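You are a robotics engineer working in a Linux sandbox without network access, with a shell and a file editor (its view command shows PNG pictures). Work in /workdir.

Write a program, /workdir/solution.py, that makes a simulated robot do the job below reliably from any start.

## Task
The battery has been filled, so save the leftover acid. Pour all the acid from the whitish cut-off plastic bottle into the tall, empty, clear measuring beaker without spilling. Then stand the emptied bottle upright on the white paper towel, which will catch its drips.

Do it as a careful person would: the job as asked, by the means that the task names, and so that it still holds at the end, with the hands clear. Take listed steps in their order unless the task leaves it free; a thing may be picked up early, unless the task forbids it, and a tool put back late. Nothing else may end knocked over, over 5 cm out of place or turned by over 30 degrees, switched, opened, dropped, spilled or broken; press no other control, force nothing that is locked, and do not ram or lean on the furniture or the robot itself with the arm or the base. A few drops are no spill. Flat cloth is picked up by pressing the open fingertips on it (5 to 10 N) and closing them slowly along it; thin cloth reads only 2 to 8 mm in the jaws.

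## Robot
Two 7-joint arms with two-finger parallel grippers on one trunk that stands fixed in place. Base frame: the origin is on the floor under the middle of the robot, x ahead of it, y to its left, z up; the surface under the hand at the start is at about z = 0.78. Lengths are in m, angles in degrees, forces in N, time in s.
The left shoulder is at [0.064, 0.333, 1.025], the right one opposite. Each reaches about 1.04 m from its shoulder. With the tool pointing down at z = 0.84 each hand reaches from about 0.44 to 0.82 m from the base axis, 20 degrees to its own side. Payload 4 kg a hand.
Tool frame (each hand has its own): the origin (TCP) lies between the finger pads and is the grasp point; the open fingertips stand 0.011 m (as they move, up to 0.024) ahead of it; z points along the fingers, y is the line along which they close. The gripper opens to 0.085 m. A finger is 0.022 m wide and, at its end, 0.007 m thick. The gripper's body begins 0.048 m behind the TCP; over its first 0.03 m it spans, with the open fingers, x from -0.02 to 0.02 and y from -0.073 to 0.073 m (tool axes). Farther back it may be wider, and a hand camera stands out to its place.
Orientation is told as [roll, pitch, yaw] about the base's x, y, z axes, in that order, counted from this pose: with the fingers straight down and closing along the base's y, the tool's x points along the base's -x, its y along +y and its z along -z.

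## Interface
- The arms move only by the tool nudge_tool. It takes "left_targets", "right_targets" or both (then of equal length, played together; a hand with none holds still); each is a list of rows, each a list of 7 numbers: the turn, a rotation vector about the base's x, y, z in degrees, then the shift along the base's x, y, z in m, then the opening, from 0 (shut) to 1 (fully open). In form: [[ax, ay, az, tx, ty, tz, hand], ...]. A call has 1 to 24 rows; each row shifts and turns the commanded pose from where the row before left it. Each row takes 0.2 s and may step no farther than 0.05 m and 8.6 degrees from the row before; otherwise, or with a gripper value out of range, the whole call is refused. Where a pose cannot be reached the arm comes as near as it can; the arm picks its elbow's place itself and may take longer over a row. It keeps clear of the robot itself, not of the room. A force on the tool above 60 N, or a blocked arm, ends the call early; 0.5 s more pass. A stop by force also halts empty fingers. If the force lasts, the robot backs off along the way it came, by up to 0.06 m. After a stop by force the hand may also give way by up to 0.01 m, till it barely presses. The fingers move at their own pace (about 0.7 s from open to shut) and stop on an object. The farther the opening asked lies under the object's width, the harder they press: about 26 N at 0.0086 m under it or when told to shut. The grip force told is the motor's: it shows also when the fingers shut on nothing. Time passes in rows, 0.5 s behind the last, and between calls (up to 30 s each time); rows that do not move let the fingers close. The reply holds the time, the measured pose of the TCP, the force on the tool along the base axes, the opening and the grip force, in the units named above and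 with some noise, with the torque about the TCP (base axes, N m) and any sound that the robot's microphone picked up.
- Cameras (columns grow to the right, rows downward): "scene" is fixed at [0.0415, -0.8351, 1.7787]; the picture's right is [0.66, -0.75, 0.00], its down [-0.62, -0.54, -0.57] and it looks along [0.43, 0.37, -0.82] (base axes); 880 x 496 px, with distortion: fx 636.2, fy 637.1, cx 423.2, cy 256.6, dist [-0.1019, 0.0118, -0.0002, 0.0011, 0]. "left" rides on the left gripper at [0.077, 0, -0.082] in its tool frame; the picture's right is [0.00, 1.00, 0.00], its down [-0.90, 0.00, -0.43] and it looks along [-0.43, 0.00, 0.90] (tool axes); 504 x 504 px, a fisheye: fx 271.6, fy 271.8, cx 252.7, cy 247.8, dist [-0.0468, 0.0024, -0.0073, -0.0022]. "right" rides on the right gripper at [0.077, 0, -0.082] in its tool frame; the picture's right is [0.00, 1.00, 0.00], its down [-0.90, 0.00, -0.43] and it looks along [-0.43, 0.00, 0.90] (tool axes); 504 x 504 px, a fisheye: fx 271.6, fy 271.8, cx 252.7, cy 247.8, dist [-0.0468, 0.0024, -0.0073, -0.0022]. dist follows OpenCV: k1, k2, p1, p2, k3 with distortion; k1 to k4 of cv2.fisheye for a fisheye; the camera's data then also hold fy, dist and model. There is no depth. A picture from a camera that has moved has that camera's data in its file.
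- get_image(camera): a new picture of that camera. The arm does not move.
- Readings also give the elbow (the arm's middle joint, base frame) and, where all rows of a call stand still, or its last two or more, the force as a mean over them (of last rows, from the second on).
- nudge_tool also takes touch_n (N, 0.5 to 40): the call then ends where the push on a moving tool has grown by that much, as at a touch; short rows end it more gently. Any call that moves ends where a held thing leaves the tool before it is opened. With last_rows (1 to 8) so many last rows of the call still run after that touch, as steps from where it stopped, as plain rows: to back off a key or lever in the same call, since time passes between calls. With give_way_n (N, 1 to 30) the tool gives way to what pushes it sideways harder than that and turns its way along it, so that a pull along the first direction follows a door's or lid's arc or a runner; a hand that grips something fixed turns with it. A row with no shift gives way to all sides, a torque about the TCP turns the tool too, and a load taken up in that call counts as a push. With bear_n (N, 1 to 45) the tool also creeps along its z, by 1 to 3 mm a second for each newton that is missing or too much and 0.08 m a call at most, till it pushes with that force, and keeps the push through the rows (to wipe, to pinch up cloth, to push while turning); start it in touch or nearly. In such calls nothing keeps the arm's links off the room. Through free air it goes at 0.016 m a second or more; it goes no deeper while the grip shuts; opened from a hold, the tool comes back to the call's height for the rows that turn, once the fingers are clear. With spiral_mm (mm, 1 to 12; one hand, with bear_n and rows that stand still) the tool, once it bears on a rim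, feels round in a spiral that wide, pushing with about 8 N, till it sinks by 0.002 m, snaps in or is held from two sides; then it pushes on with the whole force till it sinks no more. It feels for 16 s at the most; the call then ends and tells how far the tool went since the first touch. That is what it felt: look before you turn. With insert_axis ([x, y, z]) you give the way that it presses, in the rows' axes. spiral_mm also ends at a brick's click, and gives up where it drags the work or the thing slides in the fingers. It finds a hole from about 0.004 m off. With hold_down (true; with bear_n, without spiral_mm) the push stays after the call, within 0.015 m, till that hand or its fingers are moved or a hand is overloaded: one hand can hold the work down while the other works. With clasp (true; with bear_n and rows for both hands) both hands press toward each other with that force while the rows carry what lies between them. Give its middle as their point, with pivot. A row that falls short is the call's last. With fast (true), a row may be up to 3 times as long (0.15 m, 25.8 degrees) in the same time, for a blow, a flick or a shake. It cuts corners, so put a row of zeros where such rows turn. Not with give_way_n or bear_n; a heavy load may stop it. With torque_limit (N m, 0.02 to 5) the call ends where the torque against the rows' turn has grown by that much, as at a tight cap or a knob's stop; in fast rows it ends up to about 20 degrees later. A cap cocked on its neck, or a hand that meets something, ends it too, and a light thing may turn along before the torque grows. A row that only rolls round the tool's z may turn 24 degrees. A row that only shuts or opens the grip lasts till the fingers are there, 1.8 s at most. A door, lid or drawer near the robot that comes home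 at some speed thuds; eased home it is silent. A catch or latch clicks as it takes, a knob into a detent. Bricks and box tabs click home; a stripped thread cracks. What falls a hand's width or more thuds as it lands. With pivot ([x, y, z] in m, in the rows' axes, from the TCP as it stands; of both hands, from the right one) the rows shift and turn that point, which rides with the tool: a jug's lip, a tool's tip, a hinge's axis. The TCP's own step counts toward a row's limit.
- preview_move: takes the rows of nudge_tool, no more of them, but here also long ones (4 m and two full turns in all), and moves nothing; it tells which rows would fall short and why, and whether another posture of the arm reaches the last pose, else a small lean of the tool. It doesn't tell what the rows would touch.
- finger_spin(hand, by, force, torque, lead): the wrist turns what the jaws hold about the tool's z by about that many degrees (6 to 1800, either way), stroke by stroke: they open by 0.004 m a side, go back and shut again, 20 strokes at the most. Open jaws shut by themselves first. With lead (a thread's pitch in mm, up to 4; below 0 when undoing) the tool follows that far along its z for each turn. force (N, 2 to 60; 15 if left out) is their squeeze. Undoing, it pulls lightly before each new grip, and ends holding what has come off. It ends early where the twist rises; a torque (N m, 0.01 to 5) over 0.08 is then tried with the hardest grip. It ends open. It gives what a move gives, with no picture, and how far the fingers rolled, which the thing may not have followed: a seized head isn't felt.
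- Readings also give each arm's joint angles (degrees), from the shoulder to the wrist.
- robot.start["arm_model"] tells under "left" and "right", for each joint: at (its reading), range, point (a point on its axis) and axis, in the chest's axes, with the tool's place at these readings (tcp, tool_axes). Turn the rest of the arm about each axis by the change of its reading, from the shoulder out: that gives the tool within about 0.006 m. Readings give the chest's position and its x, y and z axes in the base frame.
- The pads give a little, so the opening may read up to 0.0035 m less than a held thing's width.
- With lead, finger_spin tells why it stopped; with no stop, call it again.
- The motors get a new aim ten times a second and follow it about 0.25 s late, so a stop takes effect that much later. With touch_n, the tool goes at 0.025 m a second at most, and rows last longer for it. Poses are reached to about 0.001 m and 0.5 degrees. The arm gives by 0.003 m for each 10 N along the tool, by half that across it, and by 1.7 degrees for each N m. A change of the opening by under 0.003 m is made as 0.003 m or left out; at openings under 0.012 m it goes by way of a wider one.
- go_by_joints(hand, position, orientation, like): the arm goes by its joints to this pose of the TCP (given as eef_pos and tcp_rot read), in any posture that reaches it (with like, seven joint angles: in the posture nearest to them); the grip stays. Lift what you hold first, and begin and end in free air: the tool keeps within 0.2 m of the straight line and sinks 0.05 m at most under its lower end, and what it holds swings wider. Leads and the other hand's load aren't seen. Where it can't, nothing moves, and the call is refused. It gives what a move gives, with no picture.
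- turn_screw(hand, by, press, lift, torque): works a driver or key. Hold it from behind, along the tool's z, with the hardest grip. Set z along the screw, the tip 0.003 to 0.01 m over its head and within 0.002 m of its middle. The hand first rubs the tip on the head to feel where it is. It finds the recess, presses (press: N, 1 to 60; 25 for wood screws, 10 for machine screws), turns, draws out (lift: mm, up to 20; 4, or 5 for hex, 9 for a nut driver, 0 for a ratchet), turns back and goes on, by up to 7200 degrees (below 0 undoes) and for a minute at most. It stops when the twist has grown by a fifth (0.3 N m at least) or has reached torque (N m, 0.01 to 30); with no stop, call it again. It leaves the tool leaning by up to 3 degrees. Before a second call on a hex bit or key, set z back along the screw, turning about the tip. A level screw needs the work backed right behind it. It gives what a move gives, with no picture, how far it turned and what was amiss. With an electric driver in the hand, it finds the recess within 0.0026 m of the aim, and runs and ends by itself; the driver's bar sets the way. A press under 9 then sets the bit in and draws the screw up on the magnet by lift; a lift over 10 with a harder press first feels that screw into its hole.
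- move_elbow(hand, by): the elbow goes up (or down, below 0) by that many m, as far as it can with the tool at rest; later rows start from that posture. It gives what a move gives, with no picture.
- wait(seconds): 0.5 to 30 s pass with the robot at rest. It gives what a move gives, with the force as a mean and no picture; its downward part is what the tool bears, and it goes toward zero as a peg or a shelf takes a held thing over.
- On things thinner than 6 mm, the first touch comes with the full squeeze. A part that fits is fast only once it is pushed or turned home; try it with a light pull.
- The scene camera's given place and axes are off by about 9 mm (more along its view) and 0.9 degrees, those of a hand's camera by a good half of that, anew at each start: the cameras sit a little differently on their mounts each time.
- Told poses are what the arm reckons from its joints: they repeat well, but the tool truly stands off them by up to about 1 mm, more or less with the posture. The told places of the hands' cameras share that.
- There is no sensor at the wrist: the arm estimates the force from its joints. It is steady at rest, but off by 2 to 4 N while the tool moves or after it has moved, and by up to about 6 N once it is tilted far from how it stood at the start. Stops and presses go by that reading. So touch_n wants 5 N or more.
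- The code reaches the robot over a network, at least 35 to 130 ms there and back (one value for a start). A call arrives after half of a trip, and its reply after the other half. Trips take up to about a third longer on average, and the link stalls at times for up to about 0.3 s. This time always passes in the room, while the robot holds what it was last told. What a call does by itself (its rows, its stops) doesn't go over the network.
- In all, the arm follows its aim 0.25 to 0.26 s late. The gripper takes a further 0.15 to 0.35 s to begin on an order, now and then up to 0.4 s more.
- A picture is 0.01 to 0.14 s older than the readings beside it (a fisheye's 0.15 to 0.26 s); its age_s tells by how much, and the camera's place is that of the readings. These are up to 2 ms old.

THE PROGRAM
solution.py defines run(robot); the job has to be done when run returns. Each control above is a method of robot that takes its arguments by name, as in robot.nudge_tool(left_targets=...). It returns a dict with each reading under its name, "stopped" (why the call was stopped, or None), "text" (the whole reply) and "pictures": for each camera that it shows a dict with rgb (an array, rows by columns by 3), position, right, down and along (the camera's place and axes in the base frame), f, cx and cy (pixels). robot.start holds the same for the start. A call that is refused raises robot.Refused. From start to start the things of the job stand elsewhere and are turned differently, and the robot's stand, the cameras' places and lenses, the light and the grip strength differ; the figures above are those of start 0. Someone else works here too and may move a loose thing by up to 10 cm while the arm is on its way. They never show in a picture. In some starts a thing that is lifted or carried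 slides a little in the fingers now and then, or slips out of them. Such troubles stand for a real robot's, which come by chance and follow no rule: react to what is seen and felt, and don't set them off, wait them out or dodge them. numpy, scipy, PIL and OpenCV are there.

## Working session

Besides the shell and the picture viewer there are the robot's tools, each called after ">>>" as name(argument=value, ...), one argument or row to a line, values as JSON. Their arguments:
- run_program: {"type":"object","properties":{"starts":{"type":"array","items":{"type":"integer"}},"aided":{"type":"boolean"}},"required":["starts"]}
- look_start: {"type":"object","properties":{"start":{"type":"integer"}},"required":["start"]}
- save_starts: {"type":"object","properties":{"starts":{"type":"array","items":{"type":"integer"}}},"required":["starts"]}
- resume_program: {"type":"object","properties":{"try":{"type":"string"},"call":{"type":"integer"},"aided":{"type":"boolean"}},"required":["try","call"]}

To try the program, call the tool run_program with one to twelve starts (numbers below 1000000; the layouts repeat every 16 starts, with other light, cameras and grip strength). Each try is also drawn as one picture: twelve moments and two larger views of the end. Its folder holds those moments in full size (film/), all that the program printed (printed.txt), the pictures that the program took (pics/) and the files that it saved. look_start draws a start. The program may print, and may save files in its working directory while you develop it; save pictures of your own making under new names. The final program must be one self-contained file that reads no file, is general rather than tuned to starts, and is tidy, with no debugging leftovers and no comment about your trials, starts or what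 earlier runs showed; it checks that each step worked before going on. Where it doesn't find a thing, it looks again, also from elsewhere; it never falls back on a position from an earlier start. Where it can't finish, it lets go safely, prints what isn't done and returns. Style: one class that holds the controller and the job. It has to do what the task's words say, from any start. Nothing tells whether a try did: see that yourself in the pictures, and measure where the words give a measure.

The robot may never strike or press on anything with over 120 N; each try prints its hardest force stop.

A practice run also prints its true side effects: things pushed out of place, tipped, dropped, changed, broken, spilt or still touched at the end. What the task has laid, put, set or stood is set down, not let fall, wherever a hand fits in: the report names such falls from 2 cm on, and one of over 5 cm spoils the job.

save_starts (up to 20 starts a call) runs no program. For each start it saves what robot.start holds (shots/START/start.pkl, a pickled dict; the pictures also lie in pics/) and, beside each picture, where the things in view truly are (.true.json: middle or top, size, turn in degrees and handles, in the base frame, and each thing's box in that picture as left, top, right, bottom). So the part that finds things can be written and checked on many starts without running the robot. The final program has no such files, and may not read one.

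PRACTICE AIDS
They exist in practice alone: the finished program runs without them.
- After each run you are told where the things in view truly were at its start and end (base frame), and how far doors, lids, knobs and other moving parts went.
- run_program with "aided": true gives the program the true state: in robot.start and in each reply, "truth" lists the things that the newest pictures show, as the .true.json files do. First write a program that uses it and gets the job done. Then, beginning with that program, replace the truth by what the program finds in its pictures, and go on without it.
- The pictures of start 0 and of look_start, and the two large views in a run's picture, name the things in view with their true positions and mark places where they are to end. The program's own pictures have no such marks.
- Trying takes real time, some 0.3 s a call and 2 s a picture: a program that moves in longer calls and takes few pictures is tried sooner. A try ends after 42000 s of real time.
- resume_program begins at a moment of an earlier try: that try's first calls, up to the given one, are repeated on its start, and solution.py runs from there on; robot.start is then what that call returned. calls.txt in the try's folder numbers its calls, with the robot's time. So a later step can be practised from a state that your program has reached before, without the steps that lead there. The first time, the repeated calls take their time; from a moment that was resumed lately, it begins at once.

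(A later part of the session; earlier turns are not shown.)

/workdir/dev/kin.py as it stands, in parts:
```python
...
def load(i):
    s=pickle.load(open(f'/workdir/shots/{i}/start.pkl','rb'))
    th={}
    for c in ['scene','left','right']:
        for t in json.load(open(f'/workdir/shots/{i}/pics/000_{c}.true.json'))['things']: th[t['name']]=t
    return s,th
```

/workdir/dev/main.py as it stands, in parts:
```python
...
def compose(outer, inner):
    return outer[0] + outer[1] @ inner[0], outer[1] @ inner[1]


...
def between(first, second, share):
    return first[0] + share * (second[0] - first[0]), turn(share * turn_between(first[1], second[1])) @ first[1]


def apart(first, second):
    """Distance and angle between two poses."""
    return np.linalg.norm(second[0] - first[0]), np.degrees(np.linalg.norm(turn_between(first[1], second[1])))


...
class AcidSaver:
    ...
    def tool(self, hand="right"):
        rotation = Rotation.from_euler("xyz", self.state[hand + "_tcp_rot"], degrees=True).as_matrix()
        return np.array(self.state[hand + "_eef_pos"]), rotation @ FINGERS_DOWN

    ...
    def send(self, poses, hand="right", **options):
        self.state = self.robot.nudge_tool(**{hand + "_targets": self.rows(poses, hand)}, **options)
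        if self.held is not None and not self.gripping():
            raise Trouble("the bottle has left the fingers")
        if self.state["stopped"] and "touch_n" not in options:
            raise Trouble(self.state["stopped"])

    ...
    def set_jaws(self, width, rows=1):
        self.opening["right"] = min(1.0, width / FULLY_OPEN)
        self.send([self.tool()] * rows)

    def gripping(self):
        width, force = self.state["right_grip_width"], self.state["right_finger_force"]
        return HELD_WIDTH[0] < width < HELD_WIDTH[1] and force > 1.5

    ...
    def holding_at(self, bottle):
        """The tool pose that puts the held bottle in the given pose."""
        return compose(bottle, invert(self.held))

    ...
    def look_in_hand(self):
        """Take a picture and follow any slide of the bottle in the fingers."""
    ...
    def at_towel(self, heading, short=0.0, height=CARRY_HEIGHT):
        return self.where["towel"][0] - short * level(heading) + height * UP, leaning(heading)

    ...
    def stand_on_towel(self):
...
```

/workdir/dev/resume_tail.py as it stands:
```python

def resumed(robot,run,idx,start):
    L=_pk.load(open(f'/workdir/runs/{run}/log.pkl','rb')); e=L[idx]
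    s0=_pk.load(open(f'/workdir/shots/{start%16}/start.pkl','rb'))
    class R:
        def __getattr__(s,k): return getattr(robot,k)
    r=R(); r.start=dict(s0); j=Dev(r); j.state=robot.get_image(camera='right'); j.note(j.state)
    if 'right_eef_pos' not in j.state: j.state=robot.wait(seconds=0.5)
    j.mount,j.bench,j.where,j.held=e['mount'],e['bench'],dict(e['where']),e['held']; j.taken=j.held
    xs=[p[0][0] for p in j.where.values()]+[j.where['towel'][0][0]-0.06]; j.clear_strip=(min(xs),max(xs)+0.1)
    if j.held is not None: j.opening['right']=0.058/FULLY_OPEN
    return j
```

>>> run_program(
  starts=[9,21,17,26,20,30],
  aided=true,
)

```text
start 9: the program ran to its end; ended at 286 s after 136 calls; force stops 0; side effects: acid jug tipped; acid jug was dropped, not set down; picture: runs/015_start9/film.png
truly, at the start (base frame, m): cut-off plastic bottle middle [0.519, -0.337, 0.843], turned 140.0 degrees; tall measuring beaker middle [0.518, -0.596, 0.84], turned 18.0 degrees; white paper towel middle [0.43, -0.13, 0.781], its own corners [[0.368, -0.065, 0.783], [0.368, -0.195, 0.784], [0.492, -0.195, 0.78], [0.492, -0.066, 0.782]], 100% lying open; white business card middle [0.618, -0.192, 0.78], turned 1.0 degrees; tarnished steel ruler middle [0.668, -0.5, 0.781], turned -91.0 degrees
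truly, at the end (base frame, m): cut-off plastic bottle middle [0.651, -0.392, 0.817], turned 156.0 degrees; tall measuring beaker middle [0.518, -0.596, 0.84], turned 18.0 degrees; white paper towel middle [0.43, -0.13, 0.781], its own corners [[0.368, -0.065, 0.783], [0.368, -0.195, 0.784], [0.492, -0.195, 0.78], [0.492, -0.066, 0.782]], 100% lying open; tarnished steel ruler middle [0.667, -0.5, 0.781], turned -92.0 degrees; voltmeter clip middle [0.672, -0.67, 0.785], turned 5.0 degrees; voltmeter clip jaw middle [0.671, -0.68, 0.785], turned to -0.0 degrees (shut 0.0, open 27.0); red test probe middle [0.689, -0.723, 0.788], turned -8.0 degrees; bright steel ruler middle [0.748, -0.481, 0.78], turned 172.0 degrees; wide syringe plunger middle [0.751, -0.459, 0.788], slid to -0.0 (shut 0.0, open 0.042); black meter lead middle [0.601, -0.822, 0.783]; voltmeter dial middle [0.702, -0.81, 0.815], turned to 0.0 degrees (shut 0.0, open 55.0); wide syringe middle [0.783, -0.461, 0.787], turned -4.0 degrees; wallet flap middle [0.686, 0.322, 0.795], turned to -0.0 degrees (shut 0.0, open 178.0); black wallet middle [0.686, 0.322, 0.788], turned -115.0 degrees; chrome tweezers middle [0.803, -0.486, 0.785], turned 0.0 degrees; tweezers arm middle [0.808, -0.492, 0.785], turned to -0.0 degrees (shut 0.0, open 5.0)
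truly, parts that move: wallet flap turns from 0 (shut) to 178 (open) degrees: -0 at the start, -0 to -0 on the way, -0 at the end; voltmeter clip jaw turns from 0 (shut) to 27 (open) degrees: -0 at the start, -0 to -0 on the way, -0 at the end; wide syringe plunger slides from 0 (shut) to 42 (open) mm: -0 at the start, -0 to -0 on the way, -0 at the end; tweezers arm turns from 0 (shut) to 5 (open) degrees: -0 at the start, -0 to -0 on the way, -0 at the end; voltmeter dial turns from 0 (shut) to 55 (open) degrees: 0 at the start, 0 to 0 on the way, 0 at the end
cal [ 4.9 -3.5  4.4] 0.7794 [3 bot 0.65/0.28  e4] [3 tow 0.92/0.46  e7] [3 bea 0.55/0.17  e3] plan [-40, -85, 0.0] [4 bot 0.84/0.38 d2 e2] [4 bea 0.47/0.23 d4 e1] [5 bot 0.73/0.40 d0 e2] grip 68.0/34.6N <6 SLID 0.80 [-1.4 -3.9] -0.0> down z0.8847   MOVED 47.5 cut-off p [0.52, -0.339, 0.854] [0.52, -0.338, 0.843] 95.0 95.0
[8 bot 0.71/0.35 d1 e2] plan True [9 bot 0.88/0.36 d1 e2] [9 bea 0.47/0.21 d7 e7] [10 bot 0.76/0.41 d2 e1] [11 bot 0.68/0.39 d1 e1] grip 67.0/32.4N plan [-90, 1] [14 bea 0.43/0.24 d3 e4] [15 bea 0.50/0.25 d1 e4] stream False Starting over: the bottle has left the fingers
  MOVED 114.8 cut-off p [0.518, -0.555, 0.977] [0.651, -0.392, 0.817] -94.0 156.0
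[25 bot 0.00/0.21 LOST e141] [25 tow 0.91/0.37 d0 e6] [25 bea 0.46/0.16 d4 e4] [25 bot 0.00/0.39 LOST e141] [26 bot 0.00/0.26 LOST e141] [26 bot 0.00/0.36 LOST e141] [27 bot 0.00/0.21 LOST e141] [27 bot 0.00/0.39 LOST e141] [28 bot 0.00/0.29 LOST e141] [28 bot 0.00/0.45 LOST e141] Starting over: can't find the bottle
[31 bot 0.00/0.22 LOST e141] [31 tow 0.92/0.38 d0 e6] [31 bea 0.46/0.16 d0 e4] [31 bot 0.00/0.37 LOST e141] [32 bot 0.00/0.25 LOST e141] [32 bot 0.00/0.35 LOST e141] [33 bot 0.00/0.20 LOST e141] [33 bot 0.00/0.41 LOST e141] [34 bot 0.00/0.29 LOST e141] [34 bot 0.00/0.46 LOST e141] Starting over: can't find the bottle
[37 bot 0.00/0.21 LOST e141] [37 tow 0.86/0.39 d1 e7] [37 bea 0.45/0.18 d1 e4] [37 bot 0.00/0.35 LOST e141] [38 bot 0.00/0.26 LOST e141] [38 bot 0.00/0.35 LOST e141] [39 bot 0.00/0.20 LOST e141] [39 bot 0.00/0.40 LOST e141] [40 bot 0.00/0.29 LOST e141] [40 bot 0.00/0.45 LOST e141] Starting over: can't find the bottle
[43 bot 0.00/0.22 LOST e141] [43 tow 0.92/0.38 d1 e7] [43 bea 0.46/0.18 d1 e4] [43 bot 0.00/0.35 LOST e141] [44 bot 0.00/0.27 LOST e141] [44 bot 0.00/0.32 LOST e141] [45 bot 0.00/0.20 LOST e141] [45 bot 0.00/0.40 LOST e141] [46 bot 0.00/0.28 LOST e141] [46 bot 0.00/0.44 LOST e141] Starting over: can't find the bottle
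[49 bot 0.00/0.23 LOST e141] [49 tow 0.92/0.43 d0 e7] [49 bea 0.46/0.17 d0 e4] [49 bot 0.00/0.38 LOST e141] [50 bot 0.00/0.25 LOST e141] [50 bot 0.00/0.36 LOST e141] [51 bot 0.00/0.20 LOST e141] [51 bot 0.00/0.40 LOST e141] [52 bot 0.00/0.28 LOST e141] [52 bot 0.00/0.45 LOST e141] Starting over: can't find the bottle
Not done: the bottle is not standing on the towel.
t 281.7

start 21: the program ran to its end; ended at 108 s after 63 calls; force stops 0; side effects: none; picture: runs/015_start21/film.png
truly, at the start (base frame, m): cut-off plastic bottle middle [0.362, -0.454, 0.843], turned 74.0 degrees; tall measuring beaker middle [0.33, -0.628, 0.84], turned -21.0 degrees; white paper towel middle [0.38, -0.18, 0.781], its own corners [[0.318, -0.115, 0.783], [0.318, -0.245, 0.784], [0.442, -0.245, 0.78], [0.442, -0.116, 0.782]], 100% lying open
truly, at the end (base frame, m): cut-off plastic bottle middle [0.38, -0.181, 0.843], turned 109.0 degrees; tall measuring beaker middle [0.33, -0.628, 0.84], turned -21.0 degrees; white paper towel middle [0.38, -0.18, 0.781], its own corners [[0.318, -0.115, 0.783], [0.318, -0.245, 0.784], [0.442, -0.245, 0.78], [0.442, -0.116, 0.782]], 100% lying open; red flux brush middle [0.651, 0.396, 0.793], turned -37.0 degrees; wallet flap middle [0.636, 0.272, 0.795], turned to -0.0 degrees (shut 0.0, open 178.0); red flux brush middle [0.66, 0.423, 0.793], turned -36.0 degrees; black wallet middle [0.636, 0.272, 0.788], turned -115.0 degrees; tarnished steel ruler middle [0.618, -0.55, 0.781], turned -91.0 degrees; voltmeter clip middle [0.622, -0.72, 0.785], turned 5.0 degrees; dark green tea tin middle [0.794, 0.391, 0.868], turned -90.0 degrees; voltmeter clip jaw middle [0.621, -0.73, 0.785], turned to -0.0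 degrees (shut 0.0, open 27.0)
truly, parts that move: wallet flap turns from 0 (shut) to 178 (open) degrees: -0 at the start, -0 to -0 on the way, -0 at the end; voltmeter clip jaw turns from 0 (shut) to 27 (open) degrees: -0 at the start, -0 to -0 on the way, -0 at the end; wide syringe plunger slides from 0 (shut) to 42 (open) mm: -0 at the start, -0 to -0 on the way, -0 at the end; tweezers arm turns from 0 (shut) to 5 (open) degrees: -0 at the start, -0 to -0 on the way, -0 at the end
cal [-4.2  2.4 -7.3] 0.78 [3 bot 0.88/0.36  e1] [3 tow 0.74/0.49  e4] [3 bea 0.61/0.17  e1] plan True [4 bot 0.89/0.44 d1 e1] [4 bea 0.65/0.20 d1 e2] [5 bot 0.80/0.49 d0 e1] [6 bot 0.77/0.30 d1 e0] grip 68.0/19.3N <7 SLID 0.77 [ 3.2 -1.1] -0.1> <8 SLID 0.76 [ 0.3 -3. ] -2.2> plan [-106, 1] [9 bea 0.57/0.28 d1 e3] [10 bea 0.64/0.27 d1 e2] stream False grip 69.2/4.7N plan [-70, 0] [22 tow 0.50/0.37 d5 e1] down z0.8455   MOVED 102.5 cut-off p [0.38, -0.181, 0.859] [0.38, -0.181, 0.843] 110.0 109.0
[23 bot 0.63/0.40 d2 e1] [23 tow 0.83/0.48 d1 e1] Done: the acid is in the beaker and the bottle stands on the towel.
t 102.5

start 17: the program ran to its end; ended at 256 s after 119 calls; force stops 0; side effects: acid jug tipped; acid jug was dropped, not set down; picture: runs/015_start17/film.png
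truly, at the start (base frame, m): cut-off plastic bottle middle [0.441, -0.401, 0.843], turned -80.0 degrees; tall measuring beaker middle [0.405, -0.596, 0.84], turned -117.0 degrees; white paper towel middle [0.38, -0.08, 0.781], its own corners [[0.318, -0.015, 0.783], [0.318, -0.145, 0.784], [0.442, -0.145, 0.78], [0.442, -0.016, 0.782]], 100% lying open; white business card middle [0.568, -0.143, 0.78], turned 0.0 degrees; blue and yellow business card middle [0.568, -0.199, 0.78], turned 0.0 degrees
truly, at the end (base frame, m): cut-off plastic bottle middle [0.451, -0.335, 0.815], turned 130.0 degrees; tall measuring beaker middle [0.405, -0.596, 0.84], turned -117.0 degrees; white paper towel middle [0.38, -0.08, 0.781], its own corners [[0.318, -0.015, 0.783], [0.318, -0.145, 0.784], [0.442, -0.145, 0.78], [0.442, -0.016, 0.782]], 100% lying open; voltmeter clip middle [0.622, -0.62, 0.785], turned 5.0 degrees; voltmeter clip jaw middle [0.621, -0.63, 0.785], turned to -0.0 degrees (shut 0.0, open 27.0); red test probe middle [0.639, -0.673, 0.788], turned -8.0 degrees; black meter lead middle [0.551, -0.772, 0.783]; tarnished steel ruler middle [0.618, -0.45, 0.781], turned -91.0 degrees; wallet flap middle [0.636, 0.372, 0.795], turned to -0.0 degrees (shut 0.0, open 178.0); black wallet middle [0.636, 0.372, 0.788], turned -115.0 degrees; voltmeter dial middle [0.652, -0.76, 0.815], turned to 0.0 degrees (shut 0.0, open 55.0); red flux brush middle [0.651, 0.496, 0.793], turned -37.0 degrees; red probe lead middle [0.553, -0.83, 0.782]; red flux brush middle [0.66, 0.523, 0.793], turned -36.0 degrees; needle voltmeter middle [0.678, -0.76, 0.797], turned -90.0 degrees; yellow glue tube middle [0.733, 0.346, 0.789], turned -105.0 degrees
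truly, parts that move: wallet flap turns from 0 (shut) to 178 (open) degrees: -0 at the start, -0 to -0 on the way, -0 at the end; wide syringe plunger slides from 0 (shut) to 42 (open) mm: -0 at the start, -0 to -0 on the way, -0 at the end; voltmeter clip jaw turns from 0 (shut) to 27 (open) degrees: -0 at the start, -0 to -0 on the way, -0 at the end; voltmeter dial turns from 0 (shut) to 55 (open) degrees: 0 at the start, 0 to 0 on the way, 0 at the end; tweezers arm turns from 0 (shut) to 5 (open) degrees: -0 at the start, -0 to -0 on the way, -0 at the end; fan switch turns from -12 (shut) to 12 (open) degrees: -12 at the start, -12 to -12 on the way, -12 at the end
cal [-1.   4.9  5.8] 0.7805 [3 bot 0.81/0.31  e1] [3 tow 0.69/0.51  e4] [3 bea 0.68/0.13  e1] plan True [4 bot 0.89/0.46 d2 e1] [4 bea 0.62/0.14 d2 e2] [5 bot 0.78/0.34 d0 e0] [6 bot 0.69/0.48 d1 e0] grip 66.7/33.1N <8 SLID 0.76 [ 3.8 -1.5] -0.6> plan [-98, 1] [9 bea 0.61/0.24 d2 e1] [10 bea 0.63/0.25 d1 e1] <11 SLID 0.81 [0.2 1. ] -4.2> stream False Starting over: the bottle has left the fingers
  MOVED 87.6 cut-off p [0.411, -0.555, 0.978] [0.451, -0.335, 0.815] 81.0 130.0
[20 bot 0.00/0.19 LOST e67] [20 tow 0.70/0.52 d1 e3] [20 bea 0.39/0.15 d2 e2] [20 bot 0.00/0.46 LOST e67] [21 bot 0.00/0.29 LOST e67] [21 bot 0.00/0.39 LOST e67] [22 bot 0.00/0.32 LOST e67] [22 bot 0.00/0.40 LOST e67] [23 bot 0.00/0.36 LOST e67] [23 bot 0.00/0.46 LOST e67] Starting over: can't find the bottle
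[26 bot 0.00/0.23 LOST e67] [26 tow 0.70/0.50 d1 e4] [26 bea 0.37/0.14 d0 e2] [26 bot 0.00/0.46 LOST e67] [27 bot 0.00/0.28 LOST e67] [27 bot 0.00/0.42 LOST e67] [28 bot 0.00/0.32 LOST e67] [28 bot 0.00/0.43 LOST e67] [29 bot 0.00/0.36 LOST e67] [29 bot 0.00/0.46 LOST e67] Starting over: can't find the bottle
[32 bot 0.00/0.18 LOST e67] [32 tow 0.66/0.52 d2 e4] [32 bea 0.37/0.20 d0 e2] [32 bot 0.00/0.45 LOST e67] [33 bot 0.00/0.28 LOST e67] [33 bot 0.00/0.40 LOST e67] [34 bot 0.00/0.30 LOST e67] [34 bot 0.00/0.41 LOST e67] [35 bot 0.00/0.35 LOST e67] [35 bot 0.00/0.45 LOST e67] Starting over: can't find the bottle
[38 bot 0.00/0.19 LOST e67] [38 tow 0.69/0.52 d2 e3] [38 bea 0.37/0.13 d2 e2] [38 bot 0.00/0.44 LOST e67] [39 bot 0.00/0.29 LOST e67] [39 bot 0.00/0.40 LOST e67] [40 bot 0.00/0.31 LOST e67] [40 bot 0.00/0.40 LOST e67] [41 bot 0.00/0.36 LOST e67] [41 bot 0.00/0.47 LOST e67] Starting over: can't find the bottle
[44 bot 0.00/0.23 LOST e67] [44 tow 0.69/0.51 d1 e3] [44 bea 0.38/0.13 d0 e2] [44 bot 0.00/0.46 LOST e67] [45 bot 0.00/0.28 LOST e67] [45 bot 0.00/0.41 LOST e67] [46 bot 0.00/0.29 LOST e67] [46 bot 0.00/0.43 LOST e67] [47 bot 0.00/0.30 LOST e67] [47 bot 0.00/0.46 LOST e67] Starting over: can't find the bottle
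Not done: the bottle is not standing on the towel.
t 251.6

start 26: the program ran to its end; ended at 139 s after 82 calls; force stops 0; side effects: none; picture: runs/015_start26/film.png
truly, at the start (base frame, m): cut-off plastic bottle middle [0.395, -0.37, 0.843], turned -24.0 degrees; tall measuring beaker middle [0.377, -0.574, 0.84], turned 156.0 degrees; white paper towel middle [0.38, -0.13, 0.781], its own corners [[0.318, -0.065, 0.783], [0.318, -0.195, 0.784], [0.442, -0.195, 0.78], [0.442, -0.066, 0.782]], 100% lying open; white business card middle [0.568, -0.193, 0.78], turned 0.0 degrees; blue T-handle wrench middle [0.664, -0.117, 0.786], turned -114.0 degrees; open motorcycle battery middle [0.711, -0.153, 0.824], turned -91.0 degrees; blue and yellow business card middle [0.568, -0.249, 0.78], turned 0.0 degrees
truly, at the end (base frame, m): cut-off plastic bottle middle [0.379, -0.13, 0.843], turned -60.0 degrees; tall measuring beaker middle [0.377, -0.574, 0.84], turned 156.0 degrees; white paper towel middle [0.38, -0.13, 0.781], its own corners [[0.318, -0.065, 0.783], [0.318, -0.195, 0.784], [0.442, -0.195, 0.78], [0.442, -0.066, 0.782]], 100% lying open; tarnished steel ruler middle [0.618, -0.5, 0.781], turned -91.0 degrees; wallet flap middle [0.636, 0.322, 0.795], turned to -0.0 degrees (shut 0.0, open 178.0); voltmeter clip middle [0.622, -0.67, 0.785], turned 5.0 degrees; voltmeter clip jaw middle [0.621, -0.68, 0.785], turned to -0.0 degrees (shut 0.0, open 27.0); black wallet middle [0.636, 0.322, 0.788], turned -115.0 degrees; red flux brush middle [0.651, 0.446, 0.793], turned -37.0 degrees; red flux brush middle [0.66, 0.473, 0.793], turned -36.0 degrees; red test probe middle [0.639, -0.723, 0.788], turned -8.0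 degrees; black meter lead middle [0.551, -0.822, 0.783]; dark green tea tin middle [0.794, 0.441, 0.868], turned -90.0 degrees; white glue tube cap middle [0.727, 0.267, 0.795], turned -105.0 degrees; bright steel ruler middle [0.698, -0.481, 0.78], turned 172.0 degrees; wide syringe plunger middle [0.7, -0.459, 0.788], slid to -0.0 (shut 0.0, open 0.042)
truly, parts that move: wallet flap turns from 0 (shut) to 178 (open) degrees: -0 at the start, -0 to -0 on the way, -0 at the end; voltmeter clip jaw turns from 0 (shut) to 27 (open) degrees: -0 at the start, -0 to -0 on the way, -0 at the end; wide syringe plunger slides from 0 (shut) to 42 (open) mm: -0 at the start, -0 to -0 on the way, -0 at the end; tweezers arm turns from 0 (shut) to 5 (open) degrees: -0 at the start, -0 to -0 on the way, -0 at the end
cal [2.4 2.4 1. ] 0.7797 [3 bot 0.85/0.29  e1] [3 tow 0.83/0.62  e2] [3 bea 0.64/0.14  e1] plan [-24, -85, 0.0] [4 bot 0.84/0.29 d1 e0] [4 bea 0.67/0.17 d1 e1] [5 bot 0.78/0.32 d1 e1] grip 69.0/19.9N down z0.8847 [8 bot 0.84/0.38 d1 e0] plan True [9 bot 0.88/0.41 d0 e1] [9 bea 0.62/0.22 d2 e2] [10 bot 0.78/0.38 d1 e0] [11 bot 0.72/0.34 d1 e1] grip 67.9/19.2N plan [-98, 1] [14 bea 0.62/0.22 d1 e2] [15 bea 0.64/0.20 d1 e2] stream False grip 69.0/6.7N plan [-60, 0] <23 SLID 0.71 [ 3.6 -1.5] -2.1> [27 tow 0.62/0.36 d1 e0] down z0.8448   MOVED 133.3 cut-off p [0.379, -0.13, 0.858] [0.379, -0.13, 0.843] -60.0 -60.0
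[28 bot 0.69/0.32 d0 e1] [28 tow 0.82/0.47 d1 e1] Done: the acid is in the beaker and the bottle stands on the towel.
t 133.3

start 20: the program ran to its end; ended at 114 s after 68 calls; force stops 0; side effects: none; picture: runs/015_start20/film.png
truly, at the start (base frame, m): cut-off plastic bottle middle [0.299, -0.313, 0.843], turned -78.0 degrees; tall measuring beaker middle [0.467, -0.456, 0.84], turned -143.0 degrees; white paper towel middle [0.38, -0.13, 0.781], its own corners [[0.318, -0.065, 0.783], [0.318, -0.195, 0.784], [0.442, -0.195, 0.78], [0.442, -0.066, 0.782]], 100% lying open; tarnished steel ruler middle [0.618, -0.5, 0.781], turned -91.0 degrees; white business card middle [0.568, -0.193, 0.78], turned 0.0 degrees
truly, at the end (base frame, m): cut-off plastic bottle middle [0.379, -0.128, 0.843], turned -80.0 degrees; tall measuring beaker middle [0.467, -0.456, 0.84], turned -143.0 degrees; white paper towel middle [0.38, -0.13, 0.781], its own corners [[0.318, -0.065, 0.783], [0.318, -0.195, 0.784], [0.442, -0.195, 0.78], [0.442, -0.066, 0.782]], 100% lying open; tarnished steel ruler middle [0.618, -0.5, 0.781], turned -91.0 degrees; blue and yellow business card middle [0.568, -0.249, 0.78], turned 0.0 degrees; wide syringe plunger middle [0.7, -0.459, 0.788], slid to -0.0 (shut 0.0, open 0.042); bright steel ruler middle [0.698, -0.481, 0.78], turned 172.0 degrees; wide syringe middle [0.733, -0.461, 0.787], turned -4.0 degrees; wallet flap middle [0.636, 0.322, 0.795], turned to -0.0 degrees (shut 0.0, open 178.0); white business card middle [0.568, -0.193, 0.78], turned 0.0 degrees; red precision screwdriver middle [0.753, -0.42, 0.787], turned -158.0 degrees; black wallet middle [0.636, 0.322, 0.788], turned -115.0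 degrees; red flux brush middle [0.651, 0.446, 0.793], turned -37.0 degrees; voltmeter clip middle [0.622, -0.67, 0.785], turned 5.0 degrees; voltmeter clip jaw middle [0.621, -0.68, 0.785], turned to -0.0 degrees (shut 0.0, open 27.0); red flux brush middle [0.66, 0.473, 0.793], turned -36.0 degrees
truly, parts that move: wallet flap turns from 0 (shut) to 178 (open) degrees: -0 at the start, -0 to -0 on the way, -0 at the end; voltmeter clip jaw turns from 0 (shut) to 27 (open) degrees: -0 at the start, -0 to -0 on the way, -0 at the end; wide syringe plunger slides from 0 (shut) to 42 (open) mm: -0 at the start, -0 to -0 on the way, -0 at the end; tweezers arm turns from 0 (shut) to 5 (open) degrees: -0 at the start, -0 to -0 on the way, -0 at the end
cal [ 2.2  1.4 -3. ] 0.7815 [3 bot 0.81/0.18  e1] [3 tow 0.76/0.65  e5] [3 bea 0.55/0.17  e1] plan True [4 bot 0.87/0.41 d1 e1] [4 bea 0.50/0.27 d3 e4] [5 bot 0.82/0.31 d1 e1] [6 bot 0.72/0.36 d1 e1] grip 68.1/25.1N plan [-82, 1] <9 SLID 0.75 [ 4.2 -2.3] -4.6> [9 bea 0.36/0.19 d1 e4] [10 bea 0.55/0.20 d1 e3] <15 SLID 0.78 [0.3 2.2] -3.9> <16 SLID 0.69 [2.1 3.4] -3.8> stream False grip 69.2/7.1N plan [-80, 0] <18 SLID 0.69 [ 4.1 -5.7] 0.2> [22 tow 0.52/0.47 d6 e2] down z0.8532   MOVED 109.1 cut-off p [0.38, -0.128, 0.86] [0.379, -0.128, 0.843] -80.0 -80.0
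[24 bot 0.54/0.41 d0 e1] [24 tow 0.81/0.40 d1 e1] Done: the acid is in the beaker and the bottle stands on the towel.
t 109.1

start 30: the program ran to its end; ended at 323 s after 137 calls; force stops 0; side effects: acid jug tipped; acid jug was dropped, not set down; picture: runs/015_start30/film.png
truly, at the start (base frame, m): cut-off plastic bottle middle [0.298, -0.277, 0.843], turned 149.0 degrees; tall measuring beaker middle [0.379, -0.44, 0.84], turned -121.0 degrees; white paper towel middle [0.38, -0.13, 0.781], its own corners [[0.318, -0.065, 0.783], [0.318, -0.195, 0.784], [0.442, -0.195, 0.78], [0.442, -0.066, 0.782]], 100% lying open; white business card middle [0.568, -0.193, 0.78], turned 0.0 degrees; tarnished steel ruler middle [0.618, -0.5, 0.781], turned -91.0 degrees
truly, at the end (base frame, m): cut-off plastic bottle middle [0.418, -0.164, 0.815], turned -43.0 degrees; tall measuring beaker middle [0.379, -0.44, 0.84], turned -121.0 degrees; white paper towel middle [0.38, -0.13, 0.781], its own corners [[0.318, -0.065, 0.783], [0.318, -0.194, 0.784], [0.442, -0.195, 0.78], [0.442, -0.065, 0.782]], 100% lying open; tarnished steel ruler middle [0.618, -0.5, 0.781], turned -91.0 degrees; blue and yellow business card middle [0.568, -0.249, 0.78], turned 0.0 degrees; wallet flap middle [0.636, 0.322, 0.795], turned to -0.0 degrees (shut 0.0, open 178.0); black wallet middle [0.636, 0.322, 0.788], turned -115.0 degrees; red flux brush middle [0.651, 0.446, 0.793], turned -37.0 degrees; red flux brush middle [0.66, 0.473, 0.793], turned -36.0 degrees; white business card middle [0.568, -0.193, 0.78], turned 0.0 degrees; wide syringe plunger middle [0.7, -0.459, 0.788], slid to -0.0 (shut 0.0, open 0.042); dark green tea tin middle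 [0.794, 0.441, 0.868], turned -90.0 degrees; bright steel ruler middle [0.698, -0.481, 0.78], turned 172.0 degrees; yellow glue tube middle [0.733, 0.296, 0.789], turned -105.0 degrees; wide syringe middle [0.733, -0.461, 0.787], turned -4.0 degrees
truly, parts that move: wallet flap turns from 0 (shut) to 178 (open) degrees: -0 at the start, -0 to -0 on the way, -0 at the end; voltmeter clip jaw turns from 0 (shut) to 27 (open) degrees: -0 at the start, -0 to -0 on the way, -0 at the end; wide syringe plunger slides from 0 (shut) to 42 (open) mm: -0 at the start, -0 to -0 on the way, -0 at the end; voltmeter dial turns from 0 (shut) to 55 (open) degrees: 0 at the start, 0 to 0 on the way, 0 at the end; tweezers arm turns from 0 (shut) to 5 (open) degrees: -0 at the start, -0 to -0 on the way, -0 at the end
0.00/0.53 LOST e1] [26 bot 0.00/0.43 LOST e171] [26 tow 0.00/0.56 LOST e1] [27 bot 0.00/0.30 LOST e171] [27 tow 0.00/0.50 LOST e1] [27 bot 0.00/0.43 LOST e171] [27 tow 0.00/0.65 LOST e1] [28 bot 0.00/0.29 LOST e171] [28 tow 0.00/0.56 LOST e1] [28 bot 0.00/0.50 LOST e171] [28 tow 0.56/0.76 LOST e1] Starting over: can't find the bottle or the towel
[31 bot 0.00/0.30 LOST e171] [31 tow 0.48/0.64 LOST e1] [31 bea 0.40/0.15 d0 e1] [31 bot 0.00/0.35 LOST e171] [31 tow 0.00/0.52 LOST e1] [32 bot 0.00/0.22 LOST e171] [32 tow 0.00/0.50 LOST e1] [32 bot 0.00/0.44 LOST e171] [32 tow 0.00/0.55 LOST e1] [33 bot 0.00/0.31 LOST e171] [33 tow 0.00/0.48 LOST e1] [33 bot 0.00/0.44 LOST e171] [33 tow 0.00/0.60 LOST e1] [34 bot 0.00/0.30 LOST e171] [34 tow 0.00/0.53 LOST e1] [34 bot 0.00/0.46 LOST e171] [34 tow 0.53/0.76 LOST e1] Starting over: can't find the bottle or the towel
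[37 bot 0.00/0.29 LOST e171] [37 tow 0.49/0.65 LOST e1] [37 bea 0.39/0.16 d0 e0] [37 bot 0.00/0.42 LOST e171] [37 tow 0.00/0.52 LOST e1] [38 bot 0.00/0.23 LOST e171] [38 tow 0.00/0.51 LOST e1] [38 bot 0.00/0.43 LOST e171] [38 tow 0.00/0.54 LOST e1] [39 bot 0.00/0.30 LOST e171] [39 tow 0.00/0.49 LOST e1] [39 bot 0.00/0.42 LOST e171] [39 tow 0.00/0.66 LOST e1] [40 bot 0.00/0.26 LOST e171] [40 tow 0.00/0.57 LOST e1] [40 bot 0.00/0.53 LOST e171] [40 tow 0.60/0.76 LOST e1] Starting over: can't find the bottle or the towel
[43 bot 0.00/0.28 LOST e171] [43 tow 0.49/0.66 LOST e1] [43 bea 0.39/0.15 d1 e1] [43 bot 0.00/0.40 LOST e171] [43 tow 0.00/0.53 LOST e1] [44 bot 0.00/0.23 LOST e171] [44 tow 0.00/0.52 LOST e1] [44 bot 0.00/0.43 LOST e171] [44 tow 0.00/0.54 LOST e1] [45 bot 0.00/0.31 LOST e171] [45 tow 0.00/0.49 LOST e1] [45 bot 0.00/0.40 LOST e171] [45 tow 0.00/0.64 LOST e1] [46 bot 0.00/0.30 LOST e171] [46 tow 0.00/0.56 LOST e1] [46 bot 0.00/0.49 LOST e171] [46 tow 0.56/0.77 LOST e1] Starting over: can't find the bottle or the towel
[49 bot 0.00/0.29 LOST e171] [49 tow 0.50/0.65 LOST e1] [49 bea 0.39/0.15 d1 e2] [49 bot 0.00/0.34 LOST e171] [49 tow 0.00/0.52 LOST e1] [50 bot 0.00/0.25 LOST e171] [50 tow 0.00/0.53 LOST e1] [50 bot 0.00/0.43 LOST e171] [50 tow 0.00/0.56 LOST e1] [51 bot 0.00/0.30 LOST e171] [51 tow 0.00/0.51 LOST e1] [51 bot 0.00/0.42 LOST e171] [51 tow 0.00/0.65 LOST e1] [52 bot 0.00/0.30 LOST e171] [52 tow 0.00/0.56 LOST e1] [52 bot 0.00/0.46 LOST e171] [52 tow 0.55/0.76 LOST e1] Starting over: can't find the bottle or the towel
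Not done: the bottle is not standing on the towel.
t 319.5
```

```bash
cd /workdir/dev; sed -n 36,50p ../runs/015_start17/calls.txt; head -c 900 ../runs/015_start30/printed.txt; python3 - <<'EOF'
import pickle
for r in ('015_start17','015_start9','015_start30'):
  L=pickle.load(open(f'/workdir/runs/{r}/log.pkl','rb'))
  print(r,[(i,e['state']['time_s'],e['state']['right_grip_width'],e['state']['right_finger_force']) for i,e in enumerate(L[:26]) if e['held'] is not None])
EOF
```

```text
36 59.0 s get_image
37 62.6 s nudge_tool
38 62.7 s get_image
39 66.5 s nudge_tool
40 66.5 s get_image
41 70.2 s nudge_tool
42 73.8 s wait
43 73.9 s get_image
44 75.7 s nudge_tool
45 77.1 s nudge_tool
46 79.5 s nudge_tool
47 80.9 s nudge_tool
48 86.2 s go_by_joints
49 87.6 s nudge_tool
50 87.7 s get_image
cal [2.  2.8 2.6] 0.7778 [3 bot 0.76/0.33  e0] [3 tow 0.76/0.66  e1] [3 bea 0.69/0.15  e0] plan [-30, -95, 0.0] [4 bot 0.82/0.37 d0 e1] [4 bea 0.69/0.20 d1 e0] [5 bot 0.73/0.32 d1 e1] grip 68.3/31.2N <7 SLID 0.81 [-0.9 -6.1] -0.1> down z0.8885   MOVED 46.7 cut-off p [0.297, -0.277, 0.843] [0.288, -0.276, 0.843] 85.0 85.0
[8 bot 0.73/0.30 d10 e0] plan True [9 bot 0.86/0.37 d0 e0] [9 bea 0.67/0.23 d1 e1] [10 bot 0.78/0.34 d1 e1] [11 bot 0.73/0.26 d1 e2] grip 67.5/32.9N <12 SLID 0.77 [3.5 1.2] 0.0> <13 SLID 0.79 [ -2.  -11.7] -0.3> plan [-90, 1] <14 SLID 0.79 [ 2.4 -3. ] -4.6> [14 bea 0.60/0.16 d3 e4] [15 bea 0.74/0.25 d2 e2] stream False Starting over: the bottle has left the fingers
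  MOVED 113.9 cut-off p [0.379, -0.399, 0.976] [0.418, -0.164, 0.815] -90.0 -43.0
[25 bot 0.00/0.30 LOST e171] [25 tow 0.52/0.65 LOST e1] [25 bea 0.39/0.15 d2 e1] [25 bot 0.00/0.34 LOST e171] [25 tow 0.00/0.52015_start17 [(7, 32.8, 0.0667, 33.1), (8, 34.8, 0.0667, 32.8), (9, 39.2, 0.0667, 32.7), (10, 42.2, 0.0667, 32.6), (11, 45.8, 0.0665, 39.2), (12, 51.4, 0.0665, 38.7), (13, 55.1, 0.0665, 39.1), (14, 58.9, 0.0665, 38.8), (15, 62.6, 0.0665, 37.7), (16, 66.5, 0.0665, 36.9), (17, 73.8, 0.0665, 35.8)]
015_start9 [(6, 35.9, 0.068, 34.6), (7, 40.7, 0.068, 34.7), (12, 63.3, 0.067, 32.4), (13, 65.2, 0.067, 33.1), (14, 69.5, 0.067, 32.3), (15, 72.2, 0.067, 33.0), (16, 75.8, 0.067, 32.7), (17, 79.5, 0.0662, 38.5), (18, 83.2, 0.0662, 38.8), (19, 87.0, 0.0662, 38.1), (20, 90.7, 0.0662, 38.6), (21, 94.5, 0.067, 36.6), (22, 101.9, 0.067, 36.8)]
015_start30 [(6, 33.2, 0.0683, 31.2), (7, 39.4, 0.0683, 36.5), (12, 62.0, 0.0675, 32.9), (13, 63.8, 0.0675, 32.1), (14, 67.9, 0.0675, 32.9), (15, 70.9, 0.0675, 33.3), (16, 74.4, 0.0675, 33.4), (17, 78.5, 0.0675, 33.3), (18, 82.2, 0.0675, 32.9), (19, 85.8, 0.0675, 33.1), (20, 89.7, 0.0675, 31.8), (21, 93.3, 0.0675, 30.8), (22, 100.6, 0.0675, 31.3)]
```

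```bash
cd /workdir/dev; cat > exp1.py <<'EOF'

def bt(robot):
    r=robot.get_image(camera='right'); return [ (t['centre'],t.get('yaw')) for t in r.get('truth') or [] if 'bottle' in t['name']]
def run(robot):
    j=resumed(robot,'015_start17',17,17); j.emptied=True; j.held=None
    s=j.state; print(s['time_s'],s['right_grip_width'],s['right_finger_force'],bt(robot))
    j.set_jaws(0.066)
    for i in range(5):
        s=j.state; print(s['time_s'],s['right_grip_width'],s['right_finger_force'],s['stopped'],bt(robot))
        j.state=robot.wait(seconds=0.5)
EOF
cat main.py tail.py resume_tail.py exp1.py > ../solution.py
```

```text
(no output)
```

>>> resume_program(
  try="015_start17",
  call=43,
  aided=true,
)

```text
start 17: the program ran to its end; ended at 83 s after 14 calls; force stops 0; side effects: acid jug tipped; acid jug was dropped, not set down; picture: runs/016_start17/film.png
truly, at the start (base frame, m): cut-off plastic bottle middle [0.441, -0.401, 0.843], turned -80.0 degrees; tall measuring beaker middle [0.405, -0.596, 0.84], turned -117.0 degrees; white paper towel middle [0.38, -0.08, 0.781], its own corners [[0.318, -0.015, 0.783], [0.318, -0.145, 0.784], [0.442, -0.145, 0.78], [0.442, -0.016, 0.782]], 100% lying open; white business card middle [0.568, -0.143, 0.78], turned 0.0 degrees; blue and yellow business card middle [0.568, -0.199, 0.78], turned 0.0 degrees
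truly, at the end (base frame, m): cut-off plastic bottle middle [0.46, -0.364, 0.827], turned -25.0 degrees; tall measuring beaker middle [0.405, -0.596, 0.84], turned -117.0 degrees; white paper towel middle [0.38, -0.08, 0.781], its own corners [[0.318, -0.015, 0.783], [0.318, -0.145, 0.784], [0.442, -0.145, 0.78], [0.442, -0.016, 0.782]], 100% lying open; voltmeter clip middle [0.622, -0.62, 0.785], turned 5.0 degrees; voltmeter clip jaw middle [0.621, -0.63, 0.785], turned to -0.0 degrees (shut 0.0, open 27.0); tarnished steel ruler middle [0.618, -0.45, 0.781], turned -91.0 degrees; red test probe middle [0.639, -0.673, 0.788], turned -8.0 degrees; black meter lead middle [0.551, -0.772, 0.783]; voltmeter dial middle [0.652, -0.76, 0.815], turned to 0.0 degrees (shut 0.0, open 55.0); red probe lead middle [0.553, -0.83, 0.782]; bright steel ruler middle [0.698, -0.431, 0.78], turned 172.0 degrees; wide syringe plunger middle [0.7, -0.409, 0.788], slid to -0.0 (shut 0.0, open 0.042); wallet flap middle [0.636, 0.372, 0.795], turned to -0.0 degrees (shut 0.0, open 178.0); needle voltmeter middle [0.678, -0.76, 0.797], turned -90.0 degrees; wide syringe middle [0.733, -0.411, 0.787], turned -4.0 degrees; black wallet middle [0.636, 0.372, 0.788], turned -115.0 degrees
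truly, parts that move: wallet flap turns from 0 (shut) to 178 (open) degrees: -0 at the start, -0 to -0 on the way, -0 at the end; wide syringe plunger slides from 0 (shut) to 42 (open) mm: -0 at the start, -0 to -0 on the way, -0 at the end; voltmeter clip jaw turns from 0 (shut) to 27 (open) degrees: -0 at the start, -0 to -0 on the way, -0 at the end; voltmeter dial turns from 0 (shut) to 55 (open) degrees: 0 at the start, 0 to 0 on the way, 0 at the end; tweezers arm turns from 0 (shut) to 5 (open) degrees: -0 at the start, -0 to -0 on the way, -0 at the end
75.2 0.0665 37.0 [([0.411, -0.555, 0.978], 81.0)]
grip 66.5/0.0N 76.8 0.0665 0.0 None [([0.461, -0.364, 0.827], -23.0)]
77.9 0.0665 0.0 None [([0.459, -0.363, 0.828], -27.0)]
79.1 0.0665 0.1 None [([0.459, -0.363, 0.827], -27.0)]
80.3 0.0665 0.1 None [([0.46, -0.364, 0.827], -23.0)]
81.5 0.0665 0.0 None [([0.46, -0.364, 0.827], -25.0)]
```

```bash
cd /workdir/dev; cat > exp1.py <<'EOF'

def bt(robot):
    r=robot.get_image(camera='right'); return [ (t['centre'],t.get('yaw')) for t in r.get('truth') or [] if 'bottle' in t['name']]
def run(robot):
    j=resumed(robot,'015_start17',17,17); j.emptied=True; j.held=None
    for w in (0.061,0.0641,0.058,0.0648,0.058,0.0653,0.058,0.066):
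        j.set_jaws(w); j.state=robot.wait(seconds=0.5)
        s=j.state; print(w,s['time_s'],s['right_grip_width'],s['right_finger_force'],s['stopped'],bt(robot))
        if s['right_finger_force']<1: break
EOF
cat main.py tail.py resume_tail.py exp1.py > ../solution.py
```

```text
(no output)
```

>>> resume_program(
  try="015_start17",
  call=43,
  aided=true,
)

```text
start 17: the program ran to its end; ended at 85 s after 14 calls; force stops 0; side effects: acid jug tipped; acid jug was dropped, not set down; picture: runs/017_start17/film.png
truly, at the start (base frame, m): cut-off plastic bottle middle [0.441, -0.401, 0.843], turned -80.0 degrees; tall measuring beaker middle [0.405, -0.596, 0.84], turned -117.0 degrees; white paper towel middle [0.38, -0.08, 0.781], its own corners [[0.318, -0.015, 0.783], [0.318, -0.145, 0.784], [0.442, -0.145, 0.78], [0.442, -0.016, 0.782]], 100% lying open; white business card middle [0.568, -0.143, 0.78], turned 0.0 degrees; blue and yellow business card middle [0.568, -0.199, 0.78], turned 0.0 degrees
truly, at the end (base frame, m): cut-off plastic bottle middle [0.541, -0.413, 0.816], turned -53.0 degrees; tall measuring beaker middle [0.405, -0.596, 0.84], turned -117.0 degrees; white paper towel middle [0.38, -0.08, 0.781], its own corners [[0.318, -0.015, 0.783], [0.318, -0.145, 0.784], [0.442, -0.145, 0.78], [0.442, -0.016, 0.782]], 100% lying open; voltmeter clip middle [0.622, -0.62, 0.785], turned 5.0 degrees; voltmeter clip jaw middle [0.621, -0.63, 0.785], turned to -0.0 degrees (shut 0.0, open 27.0); tarnished steel ruler middle [0.618, -0.45, 0.781], turned -91.0 degrees; red test probe middle [0.639, -0.673, 0.788], turned -8.0 degrees; black meter lead middle [0.551, -0.772, 0.783]; red probe lead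 middle [0.553, -0.83, 0.782]; bright steel ruler middle [0.698, -0.431, 0.78], turned 172.0 degrees; wide syringe plunger middle [0.7, -0.409, 0.788], slid to -0.0 (shut 0.0, open 0.042); wallet flap middle [0.636, 0.372, 0.795], turned to -0.0 degrees (shut 0.0, open 178.0); wide syringe middle [0.733, -0.411, 0.787], turned -4.0 degrees; black wallet middle [0.636, 0.372, 0.788], turned -115.0 degrees; chrome tweezers middle [0.753, -0.437, 0.785], turned 0.0 degrees; red flux brush middle [0.651, 0.496, 0.793], turned -37.0 degrees
truly, parts that move: voltmeter clip jaw turns from 0 (shut) to 27 (open) degrees: -0 at the start, -0 to -0 on the way, -0 at the end; wide syringe plunger slides from 0 (shut) to 42 (open) mm: -0 at the start, -0 to -0 on the way, -0 at the end; wallet flap turns from 0 (shut) to 178 (open) degrees: -0 at the start, -0 to -0 on the way, -0 at the end
grip 67.2/27.5N 0.061 77.5 0.0672 27.4 None [([0.411, -0.555, 0.978], 81.0)]
grip 68.1/17.0N 0.0641 80.0 0.0681 16.6 None [([0.411, -0.555, 0.978], 81.0)]
grip 66.7/34.5N 0.058 82.4 0.0667 34.3 None [([0.411, -0.555, 0.978], 81.0)]
grip 65.1/0.0N 0.0648 85.2 0.0651 0.0 None [([0.541, -0.412, 0.816], -53.0)]
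```

```bash
cd /workdir/dev; sed -i 's/for w in (0.061,0.0641,0.058,0.0648,0.058,0.0653,0.058,0.066)/for w in (0.0611,0.0642,0.0673,0.058,0.0611,0.0642,0.0673,0.057,0.0601,0.0632,0.0663,0.058,0.062,0.066)/' exp1.py; cat main.py tail.py resume_tail.py exp1.py > ../solution.py
```

```text
(no output)
```

>>> resume_program(
  try="015_start17",
  call=43,
  aided=true,
)

```text
start 17: the program ran to its end; ended at 83 s after 11 calls; force stops 0; side effects: acid jug tipped; acid jug was dropped, not set down; picture: runs/018_start17/film.png
truly, at the start (base frame, m): cut-off plastic bottle middle [0.441, -0.401, 0.843], turned -80.0 degrees; tall measuring beaker middle [0.405, -0.596, 0.84], turned -117.0 degrees; white paper towel middle [0.38, -0.08, 0.781], its own corners [[0.318, -0.015, 0.783], [0.318, -0.145, 0.784], [0.442, -0.145, 0.78], [0.442, -0.016, 0.782]], 100% lying open; white business card middle [0.568, -0.143, 0.78], turned 0.0 degrees; blue and yellow business card middle [0.568, -0.199, 0.78], turned 0.0 degrees
truly, at the end (base frame, m): cut-off plastic bottle middle [0.544, -0.399, 0.816], turned -48.0 degrees; tall measuring beaker middle [0.405, -0.596, 0.84], turned -117.0 degrees; white paper towel middle [0.38, -0.08, 0.781], its own corners [[0.318, -0.015, 0.783], [0.318, -0.145, 0.784], [0.442, -0.145, 0.78], [0.442, -0.016, 0.782]], 100% lying open; voltmeter clip middle [0.622, -0.62, 0.785], turned 5.0 degrees; voltmeter clip jaw middle [0.621, -0.63, 0.785], turned to -0.0 degrees (shut 0.0, open 27.0); tarnished steel ruler middle [0.618, -0.45, 0.781], turned -91.0 degrees; red test probe middle [0.639, -0.673, 0.788], turned -8.0 degrees; black meter lead middle [0.551, -0.772, 0.783]; red probe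 lead middle [0.553, -0.83, 0.782]; bright steel ruler middle [0.698, -0.431, 0.78], turned 172.0 degrees; wide syringe plunger middle [0.7, -0.409, 0.788], slid to -0.0 (shut 0.0, open 0.042); wallet flap middle [0.636, 0.372, 0.795], turned to -0.0 degrees (shut 0.0, open 178.0); wide syringe middle [0.733, -0.411, 0.787], turned -4.0 degrees; black wallet middle [0.636, 0.372, 0.788], turned -115.0 degrees; chrome tweezers middle [0.753, -0.437, 0.785], turned 0.0 degrees; red flux brush middle [0.651, 0.496, 0.793], turned -37.0 degrees
truly, parts that move: voltmeter clip jaw turns from 0 (shut) to 27 (open) degrees: -0 at the start, -0 to -0 on the way, -0 at the end; wide syringe plunger slides from 0 (shut) to 42 (open) mm: -0 at the start, -0 to -0 on the way, -0 at the end; wallet flap turns from 0 (shut) to 178 (open) degrees: -0 at the start, -0 to -0 on the way, -0 at the end
grip 67.2/27.5N 0.0611 77.5 0.0672 27.4 None [([0.411, -0.555, 0.978], 81.0)]
grip 68.1/16.4N 0.0642 80.2 0.0681 16.0 None [([0.411, -0.555, 0.978], 81.0)]
grip 67.6/0.1N 0.0673 83.0 0.0676 0.0 None [([0.544, -0.4, 0.816], -48.0)]
```

```bash
cd /workdir/dev; cat > exp1.py <<'EOF'

def bt(robot):
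    r=robot.get_image(camera='right'); return [ (t['centre'],t.get('yaw')) for t in r.get('truth') or [] if 'bottle' in t['name']]
def run(robot):
    j=resumed(robot,'015_start9',22,9); j.emptied=True
    j.look_in_hand(); j.taken=j.held; print(bt(robot))
    try:
        for w in (0.062,0.066): j.set_jaws(w); print(bt(robot))
        j.look_in_hand()
        j.stand_on_towel()
    except Trouble as t: print('TROUBLE',t,j.state['time_s'],j.state['right_grip_width'],j.state['right_finger_force'],j.state['stopped'])
    print([e['truth'][_NAME['bottle']]['centre'] for e in _LOG])
EOF
cat main.py tail.py resume_tail.py exp1.py > ../solution.py
```

```text
(no output)
```

>>> resume_program(
  try="011_start9",
  call=66,
  aided=true,
)

```text
start 9: the program ran to its end; ended at 150 s after 27 calls; force stops 0; side effects: none; picture: runs/019_start9/film.png
truly, at the start (base frame, m): cut-off plastic bottle middle [0.519, -0.337, 0.843], turned 140.0 degrees; tall measuring beaker middle [0.518, -0.596, 0.84], turned 18.0 degrees; white paper towel middle [0.43, -0.13, 0.781], its own corners [[0.368, -0.065, 0.783], [0.368, -0.195, 0.784], [0.492, -0.195, 0.78], [0.492, -0.066, 0.782]], 100% lying open; white business card middle [0.618, -0.192, 0.78], turned 1.0 degrees; tarnished steel ruler middle [0.668, -0.5, 0.781], turned -91.0 degrees
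truly, at the end (base frame, m): cut-off plastic bottle middle [0.43, -0.133, 0.843], turned 102.0 degrees; tall measuring beaker middle [0.518, -0.596, 0.84], turned 18.0 degrees; white paper towel middle [0.43, -0.13, 0.781], its own corners [[0.368, -0.065, 0.783], [0.368, -0.195, 0.784], [0.492, -0.195, 0.781], [0.492, -0.065, 0.782]], 100% lying open; white business card middle [0.618, -0.192, 0.78], turned 1.0 degrees; blue and yellow business card middle [0.618, -0.248, 0.78], turned 1.0 degrees; blue T-handle wrench middle [0.714, -0.117, 0.786], turned -114.0 degrees; wallet flap middle [0.686, 0.322, 0.795], turned to -0.0 degrees (shut 0.0, open 178.0); open motorcycle battery middle [0.761, -0.152, 0.824], turned -91.0 degrees; black wallet middle [0.686, 0.322, 0.788], turned -115.0 degrees; red flux brush middle [0.701, 0.446, 0.793], turned -37.0 degrees; red flux brush middle [0.71, 0.473, 0.793], turned -36.0 degrees
truly, parts that move: wallet flap turns from 0 (shut) to 178 (open) degrees: -0 at the start, -0 to -0 on the way, -0 at the end; voltmeter clip jaw turns from 0 (shut) to 27 (open) degrees: -0 at the start, -0 to -0 on the way, -0 at the end; wide syringe plunger slides from 0 (shut) to 42 (open) mm: -0 at the start, -0 to -0 on the way, -0 at the end; tweezers arm turns from 0 (shut) to 5 (open) degrees: -0 at the start, -0 to -0 on the way, -0 at the end; voltmeter dial turns from 0 (shut) to 55 (open) degrees: 0 at the start, 0 to 0 on the way, 0 at the end
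<0 SLID 0.76 [2.2 9.1] -7.5> [([0.54, -0.432, 0.862], 82.0)]
grip 67.3/21.0N [([0.54, -0.431, 0.862], 82.0)]
grip 70.9/16.3N [([0.539, -0.434, 0.843], 71.0)]
<1 SLID 0.70 [  1.6 -18.7] 1.1> plan [-70, 0] <5 0.49/0.49> <6 0.49/0.49> [6 tow 0.62/0.42 d5 e3] <7 0.47/0.47> down z0.8572   MOVED 150.3 cut-off p [0.43, -0.134, 0.857] [0.43, -0.133, 0.843] 101.0 102.0
[8 bot 0.63/0.31 d3 e3] [8 tow 0.82/0.44 d1 e4] [[0.54, -0.432, 0.862], [0.539, -0.434, 0.843], [0.459, -0.229, 0.852], [0.45, -0.2, 0.854], [0.439, -0.173, 0.855], [0.429, -0.145, 0.857], [0.425, -0.135, 0.857], [0.43, -0.134, 0.857], [0.43, -0.133, 0.843]]
```

```bash
cd /workdir/dev; cat > exp1.py <<'EOF'

RUN,IDX,ST,GRIPS='015_start9',22,9,(0.0612,0.0645)
def bt(robot):
    r=robot.get_image(camera='right'); return [ (t['centre'],t.get('yaw')) for t in r.get('truth') or [] if 'bottle' in t['name']][0]
def run(robot):
    j=resumed(robot,RUN,IDX,ST); j.emptied=True
    j.look_in_hand()
    for w in GRIPS: j.set_jaws(w)
    a=compose(j.tool(),j.held); b=j.at_towel(-70); n=int(apart(a,b)[0]/0.02); out=[]
    for i in range(1,n+1):
        try: j.send([j.holding_at(between(a,b,i/n))])
        except Trouble as t: out.append('TROUBLE')
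        s=j.state; c,y=bt(robot); out.append('%.0f/%.0fN dy%.0f z%.0f'%(s['right_grip_width']*1e4,s['right_finger_force'],1e3*(c[1]-s['right_eef_pos'][1]),1e3*(c[2]-0.843)))
        if not j.gripping(): break
    print(' | '.join(out))
EOF
cat main.py tail.py resume_tail.py exp1.py > ../solution.py
```

```text
(no output)
```

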